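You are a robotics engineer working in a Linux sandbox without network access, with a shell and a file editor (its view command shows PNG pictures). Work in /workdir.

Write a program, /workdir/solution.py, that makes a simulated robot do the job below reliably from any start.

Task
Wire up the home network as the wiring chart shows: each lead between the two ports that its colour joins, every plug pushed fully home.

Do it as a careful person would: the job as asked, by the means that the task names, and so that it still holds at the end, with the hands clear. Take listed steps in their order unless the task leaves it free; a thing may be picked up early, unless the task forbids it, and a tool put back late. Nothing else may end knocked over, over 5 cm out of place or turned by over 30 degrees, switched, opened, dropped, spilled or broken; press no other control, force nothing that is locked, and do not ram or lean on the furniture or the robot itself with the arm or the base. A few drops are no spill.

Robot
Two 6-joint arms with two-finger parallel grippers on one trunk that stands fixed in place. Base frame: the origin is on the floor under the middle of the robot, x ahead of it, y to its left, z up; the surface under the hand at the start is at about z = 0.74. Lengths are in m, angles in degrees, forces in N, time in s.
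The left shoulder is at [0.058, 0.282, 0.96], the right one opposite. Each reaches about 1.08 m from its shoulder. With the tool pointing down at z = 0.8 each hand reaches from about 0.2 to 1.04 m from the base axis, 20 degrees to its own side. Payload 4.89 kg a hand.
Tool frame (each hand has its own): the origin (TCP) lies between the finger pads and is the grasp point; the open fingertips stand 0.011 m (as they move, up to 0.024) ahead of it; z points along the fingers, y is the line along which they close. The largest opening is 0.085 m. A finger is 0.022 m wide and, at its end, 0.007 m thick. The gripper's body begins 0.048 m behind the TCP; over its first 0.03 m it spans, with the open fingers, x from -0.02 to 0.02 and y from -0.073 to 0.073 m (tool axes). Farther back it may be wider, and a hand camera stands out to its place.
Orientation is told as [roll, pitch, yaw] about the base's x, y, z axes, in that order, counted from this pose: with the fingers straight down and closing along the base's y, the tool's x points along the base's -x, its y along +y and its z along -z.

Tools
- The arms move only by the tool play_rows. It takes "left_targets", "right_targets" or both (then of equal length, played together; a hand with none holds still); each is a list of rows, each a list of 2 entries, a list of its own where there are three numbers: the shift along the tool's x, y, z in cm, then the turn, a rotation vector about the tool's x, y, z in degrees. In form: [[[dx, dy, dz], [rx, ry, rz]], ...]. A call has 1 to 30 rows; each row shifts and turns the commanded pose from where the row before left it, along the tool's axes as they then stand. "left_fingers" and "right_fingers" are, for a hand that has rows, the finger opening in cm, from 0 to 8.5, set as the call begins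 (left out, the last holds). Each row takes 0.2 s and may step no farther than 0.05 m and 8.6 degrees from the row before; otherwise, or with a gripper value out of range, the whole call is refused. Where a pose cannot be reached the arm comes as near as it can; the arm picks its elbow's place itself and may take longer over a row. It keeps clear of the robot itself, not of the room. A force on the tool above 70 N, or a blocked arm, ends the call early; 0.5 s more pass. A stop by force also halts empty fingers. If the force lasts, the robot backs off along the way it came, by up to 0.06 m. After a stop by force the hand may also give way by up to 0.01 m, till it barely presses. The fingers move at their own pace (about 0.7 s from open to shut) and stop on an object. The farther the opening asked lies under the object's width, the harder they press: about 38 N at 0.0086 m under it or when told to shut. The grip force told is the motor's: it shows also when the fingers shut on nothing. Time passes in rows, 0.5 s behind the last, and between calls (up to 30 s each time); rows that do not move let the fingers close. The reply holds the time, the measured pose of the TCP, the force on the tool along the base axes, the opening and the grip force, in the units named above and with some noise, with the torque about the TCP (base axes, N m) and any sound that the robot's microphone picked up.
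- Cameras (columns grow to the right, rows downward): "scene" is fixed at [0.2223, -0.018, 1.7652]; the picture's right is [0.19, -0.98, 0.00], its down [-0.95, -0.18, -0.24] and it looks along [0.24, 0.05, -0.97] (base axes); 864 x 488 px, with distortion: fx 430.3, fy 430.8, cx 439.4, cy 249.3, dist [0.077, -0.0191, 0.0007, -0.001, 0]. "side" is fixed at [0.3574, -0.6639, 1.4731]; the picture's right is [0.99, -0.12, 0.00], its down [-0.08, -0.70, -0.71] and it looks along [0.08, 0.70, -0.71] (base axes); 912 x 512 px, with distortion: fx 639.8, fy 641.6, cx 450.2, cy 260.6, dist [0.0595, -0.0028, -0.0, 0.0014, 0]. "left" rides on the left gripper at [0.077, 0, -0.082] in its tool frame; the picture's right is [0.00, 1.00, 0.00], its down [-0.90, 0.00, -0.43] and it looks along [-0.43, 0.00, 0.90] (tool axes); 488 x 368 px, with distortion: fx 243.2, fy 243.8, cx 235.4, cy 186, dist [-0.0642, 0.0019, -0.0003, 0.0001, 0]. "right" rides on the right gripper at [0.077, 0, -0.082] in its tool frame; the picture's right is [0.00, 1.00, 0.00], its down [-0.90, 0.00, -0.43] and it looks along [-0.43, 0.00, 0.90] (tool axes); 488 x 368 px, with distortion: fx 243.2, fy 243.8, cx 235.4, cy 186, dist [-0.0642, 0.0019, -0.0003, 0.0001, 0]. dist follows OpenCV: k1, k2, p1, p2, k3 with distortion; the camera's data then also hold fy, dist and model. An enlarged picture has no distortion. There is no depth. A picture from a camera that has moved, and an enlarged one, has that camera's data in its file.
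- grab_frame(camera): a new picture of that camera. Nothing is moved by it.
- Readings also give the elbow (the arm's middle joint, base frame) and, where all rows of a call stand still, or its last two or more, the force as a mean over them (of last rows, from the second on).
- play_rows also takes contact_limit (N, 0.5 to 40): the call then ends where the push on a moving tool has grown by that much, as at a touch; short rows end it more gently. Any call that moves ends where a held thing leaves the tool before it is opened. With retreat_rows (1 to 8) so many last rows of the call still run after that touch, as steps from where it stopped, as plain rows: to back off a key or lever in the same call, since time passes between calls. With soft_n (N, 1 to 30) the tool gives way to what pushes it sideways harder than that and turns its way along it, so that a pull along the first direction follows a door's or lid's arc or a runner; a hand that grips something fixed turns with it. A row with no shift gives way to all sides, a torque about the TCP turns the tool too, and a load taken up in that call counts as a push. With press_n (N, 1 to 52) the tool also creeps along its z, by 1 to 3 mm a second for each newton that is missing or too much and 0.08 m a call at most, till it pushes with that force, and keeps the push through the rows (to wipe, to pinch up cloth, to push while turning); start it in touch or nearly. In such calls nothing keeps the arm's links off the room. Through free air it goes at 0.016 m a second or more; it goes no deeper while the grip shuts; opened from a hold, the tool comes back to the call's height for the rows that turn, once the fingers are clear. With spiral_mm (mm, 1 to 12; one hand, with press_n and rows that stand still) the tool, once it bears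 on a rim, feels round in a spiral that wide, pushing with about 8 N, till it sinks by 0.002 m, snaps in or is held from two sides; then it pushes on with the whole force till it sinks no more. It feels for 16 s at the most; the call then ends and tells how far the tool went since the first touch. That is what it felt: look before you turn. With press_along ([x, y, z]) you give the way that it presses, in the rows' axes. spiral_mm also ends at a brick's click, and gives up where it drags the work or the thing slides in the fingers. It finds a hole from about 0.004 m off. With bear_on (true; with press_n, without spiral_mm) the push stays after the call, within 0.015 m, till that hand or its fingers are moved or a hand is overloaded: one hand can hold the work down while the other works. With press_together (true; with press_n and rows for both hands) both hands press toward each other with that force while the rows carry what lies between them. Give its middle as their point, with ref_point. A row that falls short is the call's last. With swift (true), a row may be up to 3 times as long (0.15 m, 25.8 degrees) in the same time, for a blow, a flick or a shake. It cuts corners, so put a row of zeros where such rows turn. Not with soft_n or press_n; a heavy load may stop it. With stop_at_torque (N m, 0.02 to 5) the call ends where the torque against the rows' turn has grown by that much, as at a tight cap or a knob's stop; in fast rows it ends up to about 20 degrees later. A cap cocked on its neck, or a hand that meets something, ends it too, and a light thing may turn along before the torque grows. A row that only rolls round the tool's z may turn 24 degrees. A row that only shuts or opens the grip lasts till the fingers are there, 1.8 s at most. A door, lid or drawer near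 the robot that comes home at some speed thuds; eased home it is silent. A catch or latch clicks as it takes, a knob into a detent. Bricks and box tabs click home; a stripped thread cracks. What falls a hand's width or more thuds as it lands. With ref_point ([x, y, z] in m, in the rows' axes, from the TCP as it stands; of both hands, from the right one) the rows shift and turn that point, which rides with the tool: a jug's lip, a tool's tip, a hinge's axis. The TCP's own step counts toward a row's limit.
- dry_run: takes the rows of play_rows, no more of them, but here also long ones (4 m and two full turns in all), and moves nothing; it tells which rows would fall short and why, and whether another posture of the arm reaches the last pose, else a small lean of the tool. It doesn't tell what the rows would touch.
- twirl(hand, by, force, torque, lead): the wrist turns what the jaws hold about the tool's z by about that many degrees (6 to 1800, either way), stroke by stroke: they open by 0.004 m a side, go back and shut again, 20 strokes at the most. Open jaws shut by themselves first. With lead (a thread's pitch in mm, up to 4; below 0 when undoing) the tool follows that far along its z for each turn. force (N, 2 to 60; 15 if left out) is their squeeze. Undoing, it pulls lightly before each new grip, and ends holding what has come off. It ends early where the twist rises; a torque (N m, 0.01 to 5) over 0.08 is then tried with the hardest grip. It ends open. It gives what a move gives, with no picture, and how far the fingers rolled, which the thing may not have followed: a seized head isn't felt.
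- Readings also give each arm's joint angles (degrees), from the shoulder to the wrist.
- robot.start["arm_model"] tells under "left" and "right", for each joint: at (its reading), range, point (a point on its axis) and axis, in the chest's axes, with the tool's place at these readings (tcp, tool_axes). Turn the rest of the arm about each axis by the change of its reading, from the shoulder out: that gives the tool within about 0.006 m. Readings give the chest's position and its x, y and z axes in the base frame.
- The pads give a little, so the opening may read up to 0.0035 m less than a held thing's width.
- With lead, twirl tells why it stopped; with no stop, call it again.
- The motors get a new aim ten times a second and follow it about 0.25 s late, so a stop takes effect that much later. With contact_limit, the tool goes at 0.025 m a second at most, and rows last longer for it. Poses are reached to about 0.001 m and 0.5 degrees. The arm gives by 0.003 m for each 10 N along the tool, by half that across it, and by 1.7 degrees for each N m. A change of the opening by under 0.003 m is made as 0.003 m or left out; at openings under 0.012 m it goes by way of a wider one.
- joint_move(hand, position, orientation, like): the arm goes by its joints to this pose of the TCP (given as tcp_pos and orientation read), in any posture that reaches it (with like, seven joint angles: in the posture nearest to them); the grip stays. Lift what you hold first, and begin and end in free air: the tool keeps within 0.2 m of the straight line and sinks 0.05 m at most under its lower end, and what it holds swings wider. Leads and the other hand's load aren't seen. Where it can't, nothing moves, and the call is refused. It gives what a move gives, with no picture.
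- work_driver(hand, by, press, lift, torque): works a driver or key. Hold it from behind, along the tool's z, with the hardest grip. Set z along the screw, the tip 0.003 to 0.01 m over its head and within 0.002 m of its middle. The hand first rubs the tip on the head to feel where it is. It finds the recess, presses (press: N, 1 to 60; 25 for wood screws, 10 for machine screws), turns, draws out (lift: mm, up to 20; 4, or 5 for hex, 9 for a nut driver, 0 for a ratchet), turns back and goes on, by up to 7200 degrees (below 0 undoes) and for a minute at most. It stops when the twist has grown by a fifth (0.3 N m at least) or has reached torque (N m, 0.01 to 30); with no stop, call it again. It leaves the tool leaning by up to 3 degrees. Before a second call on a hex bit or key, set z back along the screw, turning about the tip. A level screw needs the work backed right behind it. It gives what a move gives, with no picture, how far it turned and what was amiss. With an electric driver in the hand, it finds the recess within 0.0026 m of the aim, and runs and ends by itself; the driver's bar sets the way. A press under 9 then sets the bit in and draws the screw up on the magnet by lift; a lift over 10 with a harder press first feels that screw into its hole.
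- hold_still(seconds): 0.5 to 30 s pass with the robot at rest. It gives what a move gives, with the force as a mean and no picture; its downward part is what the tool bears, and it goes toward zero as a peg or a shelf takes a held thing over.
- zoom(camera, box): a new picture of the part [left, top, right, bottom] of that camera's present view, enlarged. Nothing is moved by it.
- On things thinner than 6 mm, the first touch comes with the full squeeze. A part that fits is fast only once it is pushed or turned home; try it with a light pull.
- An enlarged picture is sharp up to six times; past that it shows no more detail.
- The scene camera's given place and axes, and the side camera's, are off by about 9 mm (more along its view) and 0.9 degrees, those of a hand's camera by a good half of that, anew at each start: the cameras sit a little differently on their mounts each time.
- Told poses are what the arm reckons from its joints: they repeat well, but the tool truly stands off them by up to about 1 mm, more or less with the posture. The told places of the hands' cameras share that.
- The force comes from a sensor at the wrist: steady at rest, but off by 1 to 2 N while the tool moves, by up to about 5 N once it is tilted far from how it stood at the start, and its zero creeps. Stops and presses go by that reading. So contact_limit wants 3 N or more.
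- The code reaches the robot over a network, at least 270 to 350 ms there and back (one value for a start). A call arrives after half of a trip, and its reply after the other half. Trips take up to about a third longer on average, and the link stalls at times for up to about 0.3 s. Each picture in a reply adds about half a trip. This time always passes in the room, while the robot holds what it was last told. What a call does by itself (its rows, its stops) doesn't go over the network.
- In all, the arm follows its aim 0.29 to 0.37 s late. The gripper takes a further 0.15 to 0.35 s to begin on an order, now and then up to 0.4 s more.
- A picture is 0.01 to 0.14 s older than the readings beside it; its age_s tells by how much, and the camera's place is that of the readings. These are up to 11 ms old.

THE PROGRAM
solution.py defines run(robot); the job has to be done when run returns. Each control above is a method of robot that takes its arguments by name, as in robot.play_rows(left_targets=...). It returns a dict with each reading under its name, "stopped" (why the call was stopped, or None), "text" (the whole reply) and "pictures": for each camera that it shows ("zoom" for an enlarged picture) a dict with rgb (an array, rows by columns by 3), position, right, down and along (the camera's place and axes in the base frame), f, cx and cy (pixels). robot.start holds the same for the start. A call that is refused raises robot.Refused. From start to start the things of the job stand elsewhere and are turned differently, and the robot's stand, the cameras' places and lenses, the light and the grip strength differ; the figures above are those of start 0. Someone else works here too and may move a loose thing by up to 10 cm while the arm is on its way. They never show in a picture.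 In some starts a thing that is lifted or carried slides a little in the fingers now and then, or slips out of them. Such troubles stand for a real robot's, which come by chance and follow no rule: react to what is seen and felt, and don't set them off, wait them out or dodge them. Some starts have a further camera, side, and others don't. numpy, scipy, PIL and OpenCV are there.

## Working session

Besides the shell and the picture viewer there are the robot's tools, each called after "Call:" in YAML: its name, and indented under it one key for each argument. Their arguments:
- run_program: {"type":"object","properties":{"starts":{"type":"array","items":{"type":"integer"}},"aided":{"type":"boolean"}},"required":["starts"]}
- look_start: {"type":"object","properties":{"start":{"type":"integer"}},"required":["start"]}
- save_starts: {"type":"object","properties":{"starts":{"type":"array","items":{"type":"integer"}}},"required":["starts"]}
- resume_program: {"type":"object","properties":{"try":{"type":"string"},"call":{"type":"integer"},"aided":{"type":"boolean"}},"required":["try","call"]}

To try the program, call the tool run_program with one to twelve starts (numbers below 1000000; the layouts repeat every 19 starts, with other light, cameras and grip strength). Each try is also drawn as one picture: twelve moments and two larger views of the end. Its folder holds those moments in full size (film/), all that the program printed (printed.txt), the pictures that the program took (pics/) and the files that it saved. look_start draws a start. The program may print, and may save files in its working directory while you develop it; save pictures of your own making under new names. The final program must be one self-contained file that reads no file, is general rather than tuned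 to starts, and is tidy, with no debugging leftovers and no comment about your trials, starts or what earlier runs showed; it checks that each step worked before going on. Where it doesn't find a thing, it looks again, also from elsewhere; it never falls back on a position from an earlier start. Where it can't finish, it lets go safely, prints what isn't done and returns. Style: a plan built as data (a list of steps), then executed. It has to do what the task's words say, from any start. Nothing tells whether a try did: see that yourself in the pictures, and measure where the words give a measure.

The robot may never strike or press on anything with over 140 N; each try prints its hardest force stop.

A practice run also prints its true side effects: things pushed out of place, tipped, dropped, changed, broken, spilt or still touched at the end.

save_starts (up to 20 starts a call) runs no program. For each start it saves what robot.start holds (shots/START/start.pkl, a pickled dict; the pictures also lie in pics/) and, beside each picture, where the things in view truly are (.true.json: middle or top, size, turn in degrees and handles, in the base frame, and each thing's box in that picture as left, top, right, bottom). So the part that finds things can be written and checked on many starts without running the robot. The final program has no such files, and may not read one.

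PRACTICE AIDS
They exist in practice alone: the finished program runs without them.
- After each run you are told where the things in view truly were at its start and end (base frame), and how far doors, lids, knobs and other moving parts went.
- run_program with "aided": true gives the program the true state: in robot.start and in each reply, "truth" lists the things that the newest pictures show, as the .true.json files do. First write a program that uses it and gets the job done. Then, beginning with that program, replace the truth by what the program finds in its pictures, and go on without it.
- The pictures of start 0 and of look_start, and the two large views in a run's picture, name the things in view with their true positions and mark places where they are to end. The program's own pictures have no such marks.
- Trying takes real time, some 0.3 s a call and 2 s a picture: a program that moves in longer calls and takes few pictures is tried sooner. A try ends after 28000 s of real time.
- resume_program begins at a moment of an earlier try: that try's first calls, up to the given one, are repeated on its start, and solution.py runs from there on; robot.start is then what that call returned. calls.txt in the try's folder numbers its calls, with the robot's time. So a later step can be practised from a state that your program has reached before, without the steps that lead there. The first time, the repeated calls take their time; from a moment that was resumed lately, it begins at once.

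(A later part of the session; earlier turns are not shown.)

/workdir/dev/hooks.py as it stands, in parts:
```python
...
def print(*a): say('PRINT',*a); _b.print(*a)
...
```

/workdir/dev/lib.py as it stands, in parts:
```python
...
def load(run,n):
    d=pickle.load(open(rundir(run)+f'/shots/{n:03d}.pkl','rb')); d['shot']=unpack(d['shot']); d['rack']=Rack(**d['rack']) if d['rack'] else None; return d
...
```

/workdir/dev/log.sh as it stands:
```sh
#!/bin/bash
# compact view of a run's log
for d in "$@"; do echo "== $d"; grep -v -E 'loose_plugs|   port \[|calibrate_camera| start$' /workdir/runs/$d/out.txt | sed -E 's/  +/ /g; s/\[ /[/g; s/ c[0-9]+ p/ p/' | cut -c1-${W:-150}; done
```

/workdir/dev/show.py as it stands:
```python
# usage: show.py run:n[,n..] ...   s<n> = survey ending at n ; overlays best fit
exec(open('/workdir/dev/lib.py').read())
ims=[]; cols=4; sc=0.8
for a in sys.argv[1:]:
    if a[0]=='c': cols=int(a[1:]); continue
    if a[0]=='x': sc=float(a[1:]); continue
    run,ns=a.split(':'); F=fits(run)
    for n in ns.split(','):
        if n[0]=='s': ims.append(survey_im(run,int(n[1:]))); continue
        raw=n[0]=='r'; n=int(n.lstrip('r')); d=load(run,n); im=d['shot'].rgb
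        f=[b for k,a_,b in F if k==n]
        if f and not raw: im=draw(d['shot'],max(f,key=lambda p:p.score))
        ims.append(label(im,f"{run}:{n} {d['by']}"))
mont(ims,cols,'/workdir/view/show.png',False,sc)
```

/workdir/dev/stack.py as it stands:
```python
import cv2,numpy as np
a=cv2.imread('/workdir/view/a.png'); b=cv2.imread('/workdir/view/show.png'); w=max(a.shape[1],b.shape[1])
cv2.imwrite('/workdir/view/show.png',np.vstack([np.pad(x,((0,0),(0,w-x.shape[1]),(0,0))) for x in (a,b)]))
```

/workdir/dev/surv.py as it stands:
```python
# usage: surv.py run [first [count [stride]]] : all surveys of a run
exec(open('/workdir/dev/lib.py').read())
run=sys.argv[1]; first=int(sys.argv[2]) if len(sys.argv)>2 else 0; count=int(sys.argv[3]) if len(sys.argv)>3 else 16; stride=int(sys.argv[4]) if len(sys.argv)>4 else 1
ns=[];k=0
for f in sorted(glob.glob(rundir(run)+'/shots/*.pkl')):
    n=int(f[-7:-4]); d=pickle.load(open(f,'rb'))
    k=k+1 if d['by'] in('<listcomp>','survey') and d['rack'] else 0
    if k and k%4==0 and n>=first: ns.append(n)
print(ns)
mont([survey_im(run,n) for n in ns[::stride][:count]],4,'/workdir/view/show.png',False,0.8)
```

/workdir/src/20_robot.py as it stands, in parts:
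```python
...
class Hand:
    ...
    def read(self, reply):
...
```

View /workdir/view/show.png

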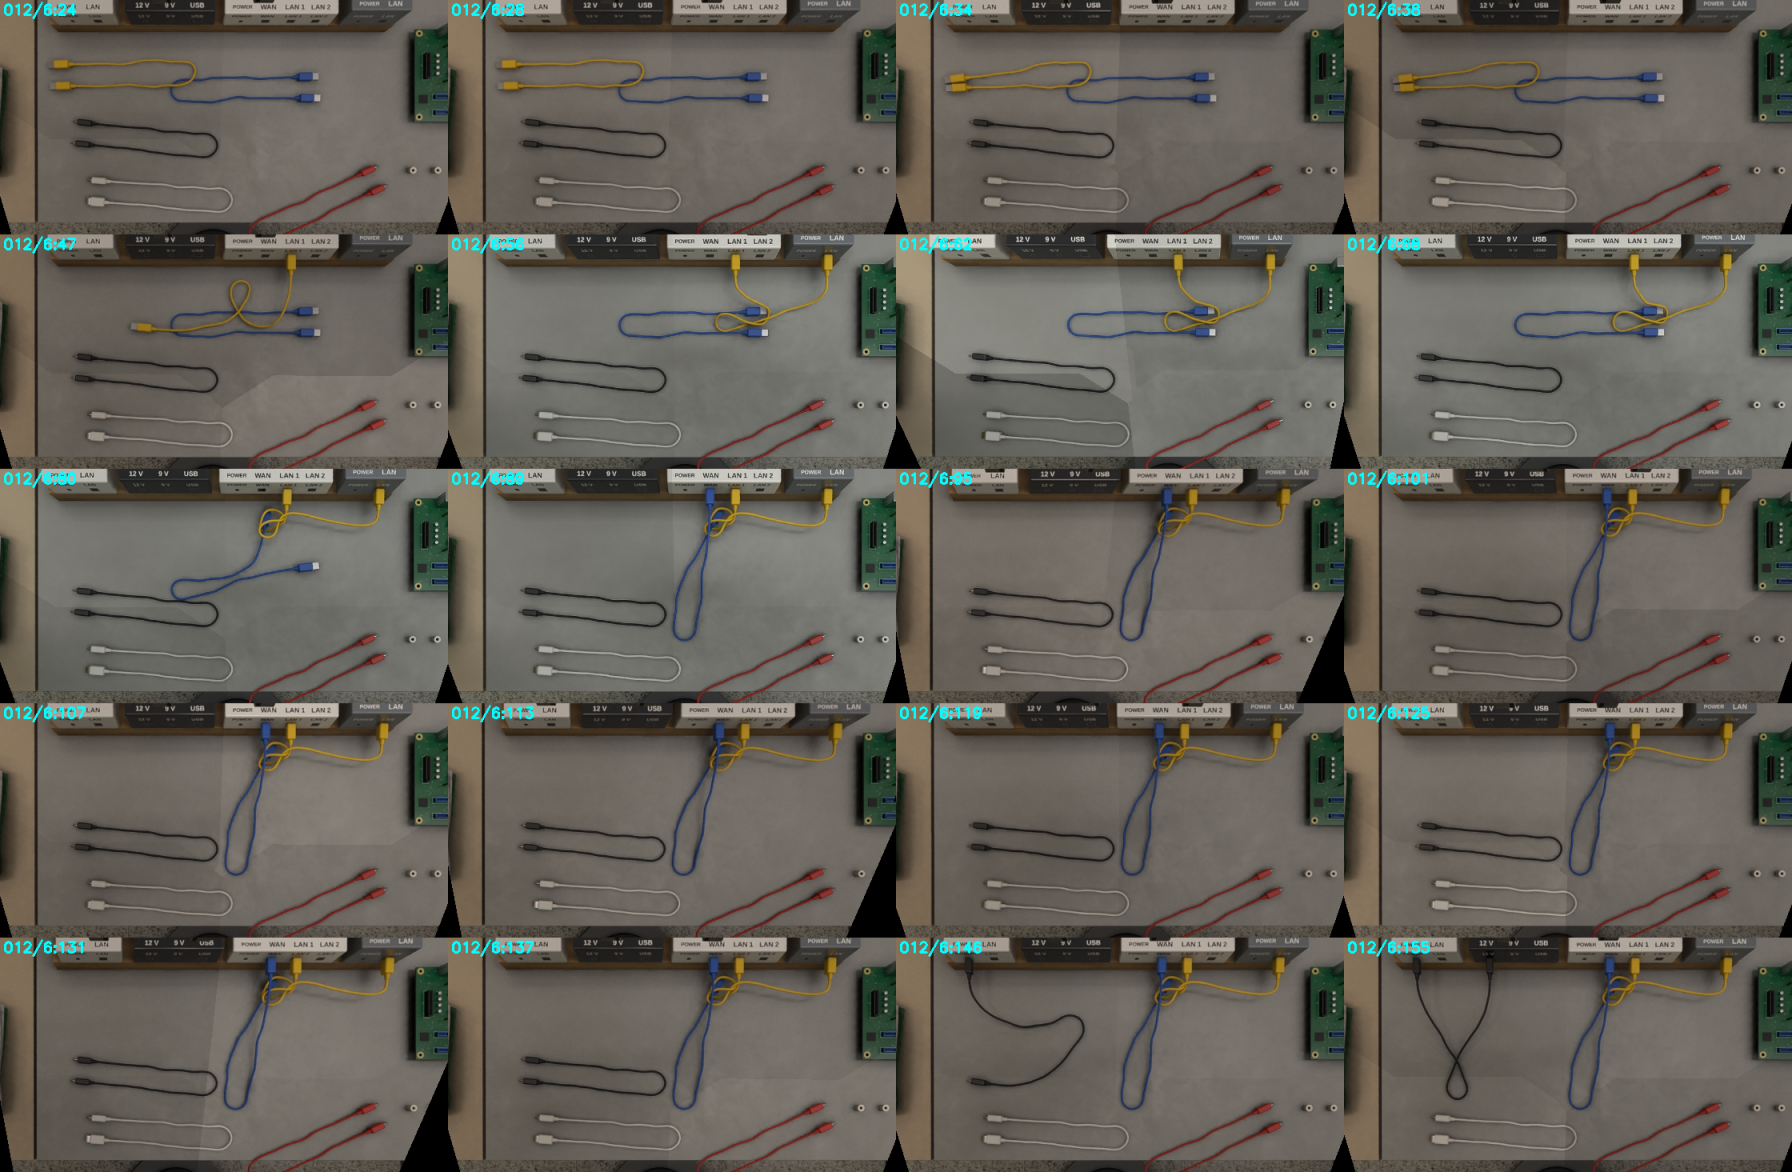

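```bash
cd /workdir; W=170 dev/log.sh 012_start6 | sed -n 18,50p; python dev/show.py 012/6:r63,r64,r69,r70,r71,r72,r73,r74,r75,r76 c4 x0.8
```

```text
[296 p51] insert right drive LAN -> True 
[297 p52] plug_in_port right yellow drive LAN -> <yellow lan [645.3 -262.3 785.5] [-0. -0.1 -0.1] s0.85> gap -0.5
[311 p58] examine right -> <blue lan [573.9 -141.8 746. ] [5.3 -0. -87.7] s0.64> err [1. -0.6 0. ] yaw 0.3 tilt 90
[319 p58] stop at [571.2 -139.4 780.4] [0.4 1.7 1.6] w 0.0267
[320 p58] pick right <blue lan [573.9 -141.8 746. ] [5.3 -0. -87.7] s0.64> SETBACK the fingers came down on something
[320 p58] PRINT connect blue, router WAN: the fingers came down on something
[337 p64] examine right -> <blue lan [574.3 -142.1 746. ] [5.5 -0. -87.8] s0.66> err [1.3 -0.8 0. ] yaw 0.2 tilt 90
[345 p64] stop at [574.6 -140.8 774.2] [0.5 1.3 2.7] w 0.0272
[346 p64] pick right <blue lan [574.3 -142.1 746. ] [5.5 -0. -87.8] s0.66> SETBACK the fingers came down on something
[346 p64] PRINT connect blue, router WAN: the fingers came down on something
[363 p70] examine right -> <blue lan [574.2 -142.5 746. ] [5.6 -0. -88.6] s0.65> err [1.3 -0.2 0. ] yaw 0.4 tilt 90
[373 p70] stop at [573.8 -142. 769.8] [-0.7 0.6 1.3] w 0.0272
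[378 p71] pick right -> <grip [13.87 0. -24.11] p-0.3 roll0> w 0.0152 z 30.7 s0.66 err [1.3 -0.3 0. ] yaw 0.0 tilt 90
[391 p72] measure_grip right -> (<grip [13.19 -0.09 -24.46] p0.6 roll0> ) s0.61 moved [-0.7 -0.1 -0.4] [0. 0.9 0.4] err [-0.1 0.2 -0.5] yaw 0.7 tilt 90
[401 p72] push dy,dz [3.9 -1.5] [3. -1.4] gap:force 13.7:1 12.7:11 12.7:19 12.8:1
[409 p72] STOP stopped in row 2 (right hand): it sank and bears again, or is held from two sides; the commanded pose is now the measured one
[409 p72] stop at [640.5 -58. 812. ] [-1. -0.6 1. ] w 0.0147
[409 p72] feel_for_port right -> False [640.5 -58. 812. ] [-1. -0.6 1. ] right joints allow a turn about the tool's z of: [150.0, -190.0] | the right tool went since the 
[425 p72] push dy,dz [-0.5 -1. ] [-0.4 1. ] gap:force 6.3:1 6.3:15 6.3:25 6.0:33 3.8:37 2.1:39 2.0:44 2.0:50 1.9:56 1.8:60 1.8:7
[425 p73] measure_grip right -> (<grip [10.73 0.03 -24.84] p0.8 roll0> ) s0.60 moved [-2.5 0.1 -0.1] [-0. 0.2 0.3] err [0.1 -0.2 -1.4] yaw 0.8 tilt 89
[427 p73] stop at [642.4 -57.7 809.8] [-5.8 0.3 1.7] w 0.0147
[427 p73] insert right router WAN -> False 
[429 p73] stop at [642.5 -57.7 810.2] [-4.7 -0.2 -1.6] w 0.0147
[429 p73] put_down right <grip [13.87 0. -24.11] p-0.3 roll0> [0.4978 -0.061 0.7465] 0.0000 SETBACK the lead is caught
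[429 p73] PRINT connect blue, router WAN: the lead is caught
[436 p73] stop at [614.1 -59.4 771. ] [-0.9 0.2 1.1] w 0.0147
[448 p76] plug_in_port right blue router WAN -> None 
[460 p82] examine right -> <blue lan [533.5 -142.8 746. ] [4. 0. -82.8] s0.70> err [0.8 -0.5 0. ] yaw 0.2 tilt 90
[474 p83] pick right -> <grip [16.04 -0. -18.88] p-0.1 roll0> w 0.0152 z 25.3 s0.97 err [0.5 -0.5 -0.1] yaw -0.5 tilt 90
[488 p84] measure_grip right -> (<grip [15.23 -0.31 -19.01] p0.2 roll0> ) s0.68 moved [-0.8 -0.3 -0.1] [-0. 0.2 0.2] err [-0.5 -0.2 -0.3] yaw 0.1 tilt 91
[505 p84] push dy,dz [-0.1 -0.4] [-0.4 0.5] gap:force 12.7:0 10.9:5 8.6:10 6.0:14 4.1:21 -0.3:23 -0.3:32 -0.3:4
[510 p84] insert right router WAN -> True 
[512 p85] plug_in_port right blue router WAN -> <blue lan [644.7 -58.4 785.5] [0. -0.1 -0.3] s0.97> gap -0.1
```

View /workdir/view/show.png

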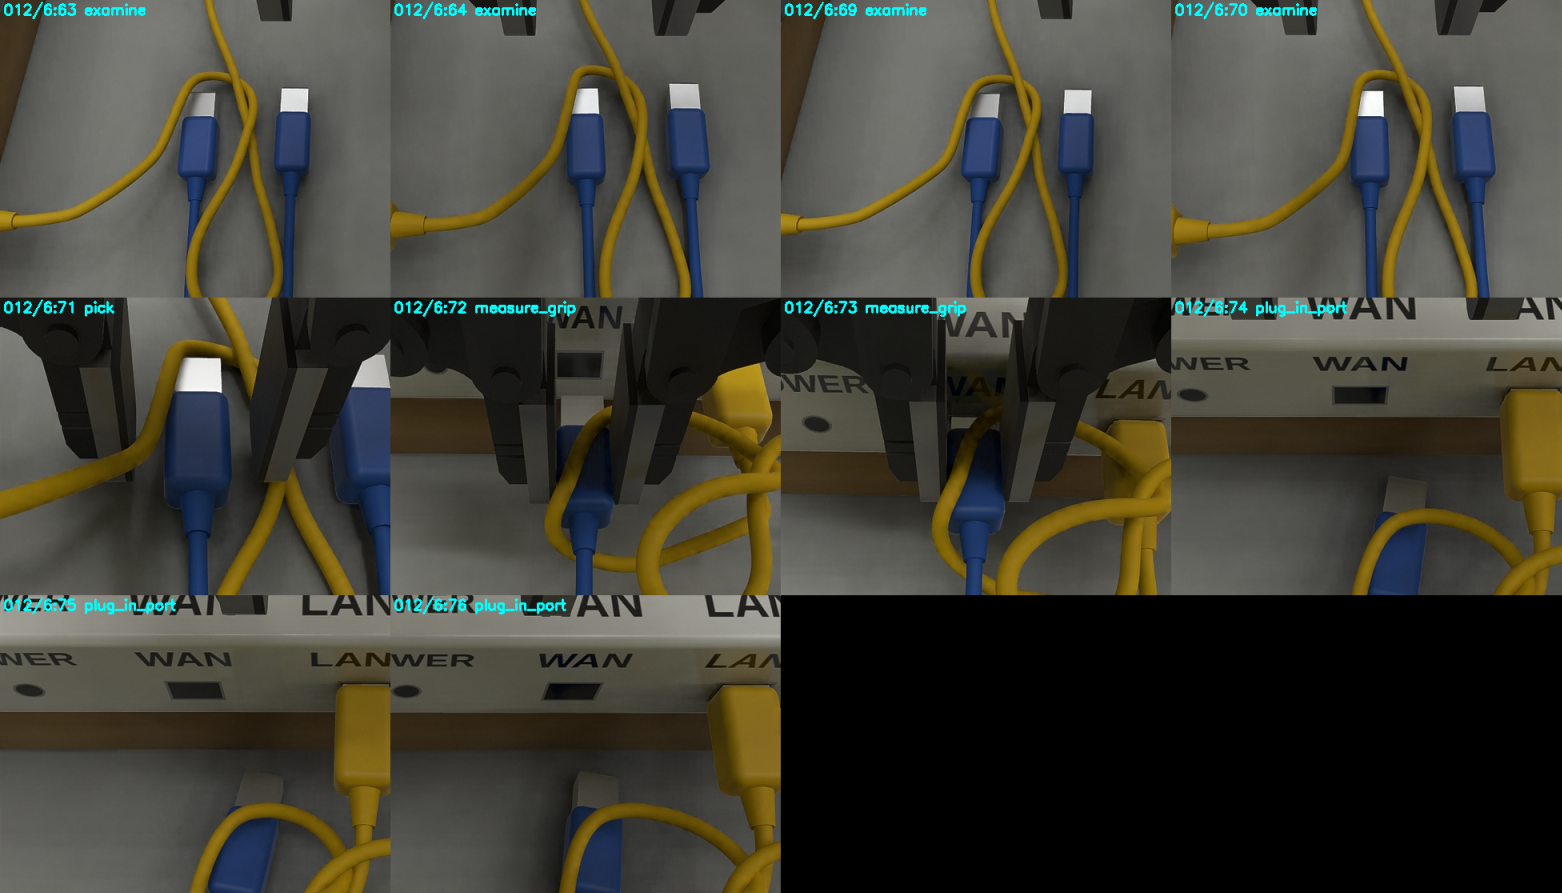

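```bash
cd /workdir; python dev/surv.py 012/1 30 12; cp view/show.png view/a.png;  python dev/surv.py 012/4 30 12; python dev/stack.py
```

```text
[34, 40, 46, 50, 59, 68, 77, 83, 92, 101, 110, 119, 128, 137]
[34, 38, 47, 56, 65, 74, 83, 92, 101, 110, 119]
```

View /workdir/view/show.png

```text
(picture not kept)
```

```bash
cd /workdir; ls shots/3 shots/3/pics; python - <<'E'
import json,glob,numpy as np
for s in range(19):
    T={}
    for f in glob.glob(f'shots/{s}/pics/*.true.json'):
        j=json.load(open(f)); j=j if isinstance(j,list) else j.get('things',j)
        for d in j: T[d['name']]=d
    if s==0: print([(k,v.get('centre')) for k,v in T.items()])
    break
E
```

```text
shots/3:
pics
start.pkl

shots/3/pics:
000_left.json
000_left.png
000_left.true.json
000_right.json
000_right.png
000_right.true.json
000_scene.json
000_scene.png
000_scene.true.json
000_side.json
000_side.png
000_side.true.json
[('black lead', [0.382, 0.101, 0.742]), ('black plug', [0.456, 0.221, 0.746]), ('red lead', [0.402, -0.049, 0.744]), ('red plug', [0.383, -0.187, 0.746]), ('white lead', [0.273, 0.115, 0.742]), ('white plug', [0.34, 0.239, 0.746]), ('blue lead', [0.454, -0.152, 0.742]), ('blue plug', [0.551, -0.256, 0.746]), ('yellow lead', [0.568, 0.095, 0.742]), ('yellow plug', [0.601, 0.236, 0.746]), ('wiring chart', [0.839, 0.015, 0.948])]
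```

```bash
cd /workdir; python - <<'E'
import json,glob,numpy as np,pickle
out={}
for s in range(19):
    T=[]
    for f in glob.glob(f'shots/{s}/pics/*.true.json'):
        j=json.load(open(f)); j=j if isinstance(j,list) else j.get('things',j)
        for d in j:
            if not any(d['name']==e['name'] and np.allclose(d['centre'],e['centre']) for e in T): T.append(d)
    ch=[d for d in T if 'chart' in d['name']][0]['centre']
    o=np.array([ch[0]-0.839+0.708,ch[1]-0.015+0.0])
    out[s]=(ch,T)
    if s in(3,6): print(s,ch)
pickle.dump(out,open('dev/layouts.pkl','wb'))
E
grep -h -m1 "calibrate_camera left" runs/012_start{3,6}/out.txt
```

```text
Traceback (most recent call last):
  File "<stdin>", line 9, in <module>
IndexError: list index out of range
```

```bash
cd /workdir; python - <<'E'
import json,glob,numpy as np,pickle
for s in range(19):
    T=[]
    for f in glob.glob(f'shots/{s}/pics/*.true.json'):
        j=json.load(open(f)); j=j if isinstance(j,list) else j.get('things',j)
        for d in j:
            if not any(d['name']==e['name'] and np.allclose(d['centre'],e['centre']) for e in T): T.append(d)
    if s<3: print(s,sorted({d['name'] for d in T}), [d['centre'] for d in T if 'plug' not in d['name'] and 'lead' not in d['name']])
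E
grep -h -m1 "calibrate_camera left" runs/012_start{1,3,6}/out.txt; cat dev/t_rack.py | head -30
```

```text
0 ['black lead', 'black plug', 'blue lead', 'blue plug', 'red lead', 'red plug', 'white lead', 'white plug', 'wiring chart', 'yellow lead', 'yellow plug'] [[0.839, 0.015, 0.948]]
1 ['black lead', 'black plug', 'blue lead', 'blue plug', 'folded red t-shirt', 'red lead', 'red plug', 'white lead', 'white plug', 'yellow lead', 'yellow plug'] [[0.494, 0.511, 0.792]]
2 ['black lead', 'black plug', 'blue lead', 'blue plug', 'red lead', 'red plug', 'spacer', 'white lead', 'white plug', 'yellow lead', 'yellow plug'] [[0.448, -0.391, 0.746]]

import pickle, time
np.set_printoptions(precision=4,suppress=True,linewidth=170)
def run(robot):
    OUT=open('out.txt','w')
    def say(*a): print(*a,file=OUT,flush=True)
    hands=[Hand(robot,'left'),Hand(robot,'right')]
    log=dict(over=[],cal={},survey=[])
    for h in hands:
        h.go([0.48,h.sign*0.2,1.25],[0,5,0],settle=2)
        log['over'].append(h.look(np.array([0.62,h.sign*0.1,0.8]),1.3))
    t=time.time(); rack=find_rack(log['over']); say(rack,time.time()-t)
    for h in hands: h.go([0.35,h.sign*0.55,1.2],[0,0,h.sign*20])
    for h in hands:
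        shots=[]
        h.go(rack.world([-0.15,h.sign*0.2,0.3]),[0,0,0])
        ys=[0.19,-0.03]
        for tilt,yaw,dist,pitch in ((30,0,0.27,None),(55,-30,0.26,None),(55,0,0.24,None),(55,30,0.26,None)):
            for y in ys:
                tg=rack.world([0,h.sign*y,PORT_HEIGHT])
                p,a=view_pose(tg,dist,tilt,rack.yaw+yaw*h.sign,pitch)
                ok=h.go(p,a,settle=3); say(h.side,tilt,yaw,y,p,round(h.slack(p,a),3),ok)
                shots.append(h.look(tg,1.7))
            ys=ys[::-1]
        log['cal'][h.side]=shots
        t=time.time(); h.mount,r,n=calibrate(shots,rack)
        say('CAL',h.side,h.mount[:3]*1000,np.degrees(h.mount[3:]),r.origin,round(r.yaw,2),(np.array(list(r.offsets.values()))*1000).round(1),n,round(time.time()-t,1))
        h.go(rack.world([-0.15,h.sign*0.2,0.3]),[0,0,0])
        h.go([rack.origin[0]-0.14,rack.origin[1]+h.sign*0.22,1.22],[0,8,0],settle=3)
        for y in (0.33,0.09):
```

```bash
cd /workdir; ls runs/013_start5; cut -c1-220 runs/013_start5/out.txt | head -60; tail -40 solution.py; grep -h REACH runs/01[12]*/out.txt | cut -c1-250 | sort | uniq -c | sort -rn | head
```

```text
calls.txt
film
film.png
pics
printed.txt
room.png
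solution.py
        size = np.array(lens["rgb"].shape[1::-1], float)
        half = size / (2.0 * zoom)
        middle = np.clip(middle, half, size - half)
        box = [int(round(value)) for value in (*(middle - half), *(middle + half))]
        picture = self.robot.zoom(camera=self.side, box=box)["pictures"]["zoom"]
        axes = Rotation.from_matrix(np.array([picture["right"], picture["down"], picture["along"]]).T).as_matrix()
        shot = Shot(picture["rgb"].astype(np.float32), np.array(picture["position"]), axes,
                    picture["f"], np.array([picture["cx"], picture["cy"]]))
        return shot.remounted(self.mount)


def view_pose(target, distance, tilt, yaw, pitch=None):
    """The tool pose from which the camera sees a point, tilted from the vertical by so much."""
    angles = np.array([0.0, CAMERA_TILT - tilt if pitch is None else pitch, yaw])
    sight = math.sin(math.radians(tilt)) * heading(yaw) - math.cos(math.radians(tilt)) * UP
    return target - distance * sight - turned(angles) @ TOOL_DOWN @ CAMERA_AT, angles
def run(robot):
    H={s:Hand(robot,s) for s in ('left','right')}; ims=[]
    print(robot.start['pictures']['scene']['position'])
    for s,h in H.items():
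        h.go(np.array([0.38,h.sign*0.64,1.25]),[0,0,h.sign*20.0])
        h.go(np.array([0.3,h.sign*0.70,1.25]),[0,-35,h.sign*110.0],settle=2)
        ims.append(robot.grab_frame(camera=s)['pictures'][s]['rgb'])
        h.go(np.array([0.3,h.sign*0.70,1.25]),[0,-35,h.sign*165.0],settle=2)
        ims.append(robot.grab_frame(camera=s)['pictures'][s]['rgb'])
        h.go(np.array([0.38,h.sign*0.64,1.25]),[0,0,h.sign*20.0])
    ims.append(cv2.resize(robot.grab_frame(camera='scene')['pictures']['scene']['rgb'],(488,368))[::-1,::-1]); ims.append(cv2.resize(robot.start['pictures']['scene']['rgb'],(488,368))[::-1,::-1])
    ims=[i[::-1,::-1,::-1] for i in ims]
    cv2.imwrite('room.png',np.vstack([np.hstack(ims[:3]),np.hstack(ims[3:])]))
    L,R=H['left'],H['right']
    R.go(np.array([0.45,-0.2,1.1]),[0,0,0]); R.go(np.array([0.42,0.15,0.9]),[0,0,90.0])
    for park,yaw in (((0.38,0.64),20),((0.2,0.78),60),((0.06,0.8),80),((-0.05,0.77),100)):
        if park[0]>0.1: L.go(np.array([*park,1.25]),[0,0,yaw]); out=[]
        else: continue
        for x,y in ((0.3,0.25),(0.27,0.3),(0.24,0.3),(0.3,0.38),(0.24,0.38),(0.22,0.2)):
            for yw in (90,130):
                f=turned(R.aim_angles)@TOOL_DOWN; g=turned([0,0,yw])@TOOL_DOWN
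                r=robot.dry_run(right_targets=[[(100*f.T@(np.array([x,y,0.87])-R.aim)).tolist(),Rotation.from_matrix(f.T@g).as_rotvec(degrees=True).tolist()],[[0,0,10.5],[0,0,0]]])
                out.append(f"{x},{y},{yw}:"+('ok' if 'short' not in r['text'] else 'NO'))
        print(park,' '.join(out)); print(r['text'][:300])
      1 [ 1091 c541 p192]    REACH right hand out of reach, approached as far as the arm can: row 12 (row 12: the arm would meet the other arm; short by 0.027 m and 5.0 degrees)
      1 [  933 c440 p134]    REACH right hand out of reach, approached as far as the arm can: row 24 (row 24: the arm would meet the other arm; short by 0.021 m and 2.0 degrees)
      1 [  910 c462 p160]    REACH right hand out of reach, approached as far as the arm can: row 5 (row 5: the arm would meet the other arm; short by 0.003 m and 0.0 degrees)
      1 [  908 c461 p160]    REACH right hand out of reach, approached as far as the arm can: row 1 (row 1: the arm would meet the other arm; short by 0.036 m and 5.0 degrees)
      1 [  905 c459 p159]    REACH right hand out of reach, approached as far as the arm can: row 1 (row 1: the arm would meet the other arm; short by 0.004 m and 0.0 degrees)
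      1 [  887 c448 p154]    REACH right hand out of reach, approached as far as the arm can: row 5 (row 5: the arm would meet the other arm; short by 0.005 m and 0.0 degrees)
      1 [  885 c447 p154]    REACH right hand out of reach, approached as far as the arm can: row 1 (row 1: the arm would meet the other arm; short by 0.035 m and 5.0 degrees)
      1 [  882 c445 p153]    REACH right hand out of reach, approached as far as the arm can: row 1 (row 1: the arm would meet the other arm; short by 0.004 m and 0.0 degrees)
      1 [  864 c434 p148]    REACH right hand out of reach, approached as far as the arm can: row 5 (row 5: the arm would meet the other arm; short by 0.003 m and 0.0 degrees)
      1 [  862 c433 p148]    REACH right hand out of reach, approached as far as the arm can: row 1 (row 1: the arm would meet the other arm; short by 0.035 m and 5.0 degrees)cut: runs/013_start5/out.txt: No such file or directory
```

```bash
cd /workdir; cat runs/013_start5/printed.txt | cut -c1-300; grep -h " pick " runs/01[012]*/out.txt | grep -v SETB | head -3; python - <<'E'
import re,glob,numpy as np
# closest successful examines to the other arm's shoulder
out=[]
for f in glob.glob('/workdir/runs/01[012]*/out.txt'):
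    L=open(f).read().split('\n')
    for i,l in enumerate(L):
        m=re.search(r'examine (\w+) -> <(\w+) (\w+) \[(.*?)\] \[(.*?)\]',l)
        if m:
            p=np.array(m[4].split(),float)/1000; s=1 if m[1]=='left' else -1
            ok=any(' pick ' in k and 'SETBACK' not in k for k in L[i+1:i+5]); reach=any('REACH' in k for k in L[i-2:i+5])
            out.append((round(np.hypot(p[0]-0.058,p[1]+s*0.282),3),round(np.hypot(p[0]-0.058,p[1]-s*0.282),3),f.split('/')[-2],m[1],p[:2].round(3).tolist(),m[5].split()[2],ok,reach))
for o in sorted(out)[:22]: print(o)
E
```

```text
[0.1807 0.5902 1.4482]
(0.38, 0.64) 0.3,0.25,90:ok 0.3,0.25,130:ok 0.27,0.3,90:NO 0.27,0.3,130:NO 0.24,0.3,90:NO 0.24,0.3,130:NO 0.3,0.38,90:NO 0.3,0.38,130:NO 0.24,0.38,90:NO 0.24,0.38,130:NO 0.22,0.2,90:NO 0.22,0.2,130:ok
every row is in reach
(0.2, 0.78) 0.3,0.25,90:ok 0.3,0.25,130:ok 0.27,0.3,90:NO 0.27,0.3,130:NO 0.24,0.3,90:NO 0.24,0.3,130:NO 0.3,0.38,90:NO 0.3,0.38,130:NO 0.24,0.38,90:NO 0.24,0.38,130:NO 0.22,0.2,90:NO 0.22,0.2,130:ok
every row is in reach
[  182 c92 p39] pick right  -> <grip [ 14.69   0.   -18.77] p-0.9 roll0> w 0.0148 z 26.2 s0.84 err [ 0.3 -1.2 -0.6] yaw -1.5 tilt 94
[  258 c123 p48] pick right  -> <grip [ 14.23   0.   -18.35] p1.2 roll0> w 0.0153 z 25.6 s1.00 err [-0.1 -1.8 -0.3] yaw 0.0 tilt 89
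[  332 c157 p57] pick right  -> <grip [ 14.07  -0.   -19.1 ] p-0.5 roll0> w 0.0148 z 28.2 s1.00 err [ 1.8  1.2 -1.5] yaw -0.8 tilt 89
(np.float64(0.214), np.float64(0.62), '012_start3', 'right', [0.272, 0.3], '124.3', False, True)
(np.float64(0.214), np.float64(0.62), '012_start3', 'right', [0.272, 0.3], '124.8', False, True)
(np.float64(0.214), np.float64(0.621), '012_start3', 'right', [0.272, 0.301], '124.8', False, True)
(np.float64(0.215), np.float64(0.62), '012_start3', 'right', [0.272, 0.3], '124.8', False, True)
(np.float64(0.215), np.float64(0.62), '012_start3', 'right', [0.272, 0.3], '124.8', False, True)
(np.float64(0.215), np.float64(0.621), '012_start3', 'right', [0.272, 0.301], '124.8', False, True)
(np.float64(0.215), np.float64(0.621), '012_start3', 'right', [0.272, 0.301], '124.9', False, True)
(np.float64(0.215), np.float64(0.621), '012_start3', 'right', [0.272, 0.301], '124.9', False, True)
(np.float64(0.236), np.float64(0.613), '012_start5', 'left', [0.294, -0.284], '-99.7', True, False)
(np.float64(0.245), np.float64(0.588), '011_start0', 'right', [0.301, 0.254], '69.6', True, True)
(np.float64(0.252), np.float64(0.652), '012_start3', 'right', [0.307, 0.32], '125.6', True, False)
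(np.float64(0.255), np.float64(0.552), '012_start3', 'right', [0.304, 0.213], '113.5', True, False)
(np.float64(0.265), np.float64(0.603), '012_start5', 'left', [0.323, -0.26], '-57.', True, False)
(np.float64(0.274), np.float64(0.593), '012_start7', 'left', [0.329, -0.245], '-89.7', True, False)
(np.float64(0.282), np.float64(0.65), '012_start4', 'right', [0.339, 0.304], '77.5', True, False)
(np.float64(0.286), np.float64(0.594), '011_start0', 'right', [0.341, 0.24], '106.1', True, False)
(np.float64(0.303), np.float64(0.697), '011_start11', 'right', [0.353, 0.35], '87.', True, True)
(np.float64(0.313), np.float64(0.517), '012_start4', 'left', [0.342, -0.15], '-100.', True, False)
(np.float64(0.316), np.float64(0.537), '012_start7', 'right', [0.352, 0.167], '146.2', True, False)
(np.float64(0.317), np.float64(0.492), '010_start9', 'right', [0.334, 0.126], '112.9', True, False)
(np.float64(0.324), np.float64(0.617), '012_start6', 'right', [0.38, 0.244], '108.8', True, False)
(np.float64(0.335), np.float64(0.495), '012_start3', 'left', [0.35, -0.118], '-114.9', True, False)
```

```bash
cd /workdir; W=170 dev/log.sh 012_start5 | grep -n -B14 -A8 -i "70 N\|force on the tool\|above 70" | head -60; grep -c . runs/012_start5/out.txt; grep STOP runs/012_start5/out.txt | cut -c1-200 | head
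```

```text
338-[2699 p612] PRINT connect white, battery USB: the plug has moved
339-[2716 p618] examine left -> <white usb [486.8 145.9 753.4] [21.5 26.1 70.4] s0.97> err [-0.3 -0.3 0.5] yaw -169.6 tilt 63
340-[2716 p618] plough 0.013
341-[2737 p619] pick left -> <grip [14.04 -0. -24.54] p27.9 roll0> w 0.0192 z 33.5 s1.00 err [-0.6 -0.4 0.5] yaw -170.6 tilt 61
342-[2745 p619] stop at [451.8 64.7 862.2] [2.6 2.1 -0.7] w 0.0192
343-[2745 p619] put_down left <grip [14.04 -0. -24.54] p27.9 roll0> [0.4377 -0.0098 0.7464] 0.0000 SETBACK the lead is caught
344-[2745 p619] PRINT connect white, battery USB: the lead is caught
345-[2747 p619] stop at [441.2 66.6 861.5] [4.6 4.3 -1.4] w 0.0192
346-[2770 p625] examine left -> <white usb [446.1 93.6 753.9] [-10.2 22.8 54. ] s1.00> err [-0. -0.6 1. ] yaw 176.0 tilt 66
347-[2770 p625] plough 0.013
348-[2790 p626] stop at [440.9 84.2 777.4] [-1.3 -2.3 6.9] w 0.0029
349-[2790 p626] pick left -> <grip [15.09 0. -25.93] p21.3 roll0> w 0.0029 z 38.0 s0.98 err [-1.7 -1.1 1.9] yaw 177.7 tilt 70
350-[2795 p626] put_down left <grip [15.09 0. -25.93] p21.3 roll0> [0.4877 -0.0198 0.7464] 0.0000 SETBACK the plug slipped out
351-[2795 p626] PRINT connect white, battery USB: the plug slipped out
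352:[2800 p626] STOP stopped in row 5 (left hand): the force on the tool passed its limit at 110 N (the readings are from after the stop); the commanded pose is now the me
353-[2800 p626] stop at [450.2 93.3 957.2] [12.1 10.7 -12.5] w 0.0296
354-[2809 p632] examine left <white usb [593.3 219.4 746.4] [0. 0. 110.1] s0.79> SETBACK no loose plug where one seemed to lie
355-[2809 p632] PRINT connect white, battery USB: no loose plug where one seemed to lie
356-[2832 p638] examine left -> <white usb [440.9 103.1 749.8] [5.8 21.9 76.4] s1.00> err [-0.1 -0.1 -1.1] yaw -177.6 tilt 67
357-[2846 p639] pick left -> <grip [20.07 -0. -26.53] p20.7 roll0> w 0.0168 z 32.3 s0.46 err [-0.4 -2.3 2.8] yaw -178.0 tilt 82
358-[2861 p640] measure_grip left -> (<grip [20.46 -0.19 -26.45] p20.3 roll0> ) s0.44 moved [0.3 -0.2 0.2] [-0. -0.4 0.1] err [-1.8 0.4 2.1] yaw -179.3 tilt 98
359-[2871 p640] push dy,dz [-1. 2.9] [3.8 2.5] gap:force 10.4:-1 8.5:5 7.9:14 12.5:-2
360-[2882 p640] STOP stopped in row 2 (left hand): it sank and bears again, or is held from two sides; the commanded pose is now the measured one
517
[  657 c325 p124]     STOP stopped in row 2 (left hand): it sank and bears again, or is held from two sides; the commanded pose is now the measured one
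[ 1093 c554 p238]     STOP stopped in row 2 (left hand): it sank and bears again, or is held from two sides; the commanded pose is now the measured one
[ 1675 c863 p389]    STOP stopped in row 4 (right hand): the held thing left the tool; the commanded pose is now the measured one
[ 2800 c1407 p626]   STOP stopped in row 5 (left hand): the force on the tool passed its limit at 110 N (the readings are from after the stop); the commanded pose is now the me
[ 2882 c1442 p640]     STOP stopped in row 2 (left hand): it sank and bears again, or is held from two sides; the commanded pose is now the measured one
[ 2910 c1455 p642]     STOP stopped in row 2 (left hand): it sank and bears again, or is held from two sides; the commanded pose is now the measured one
```

```bash
cd /workdir; python dev/show.py 012/5:r625,r626,r627,r628,r629,r630,r631,r632 c4 x0.8
```

```text
(no output)
```

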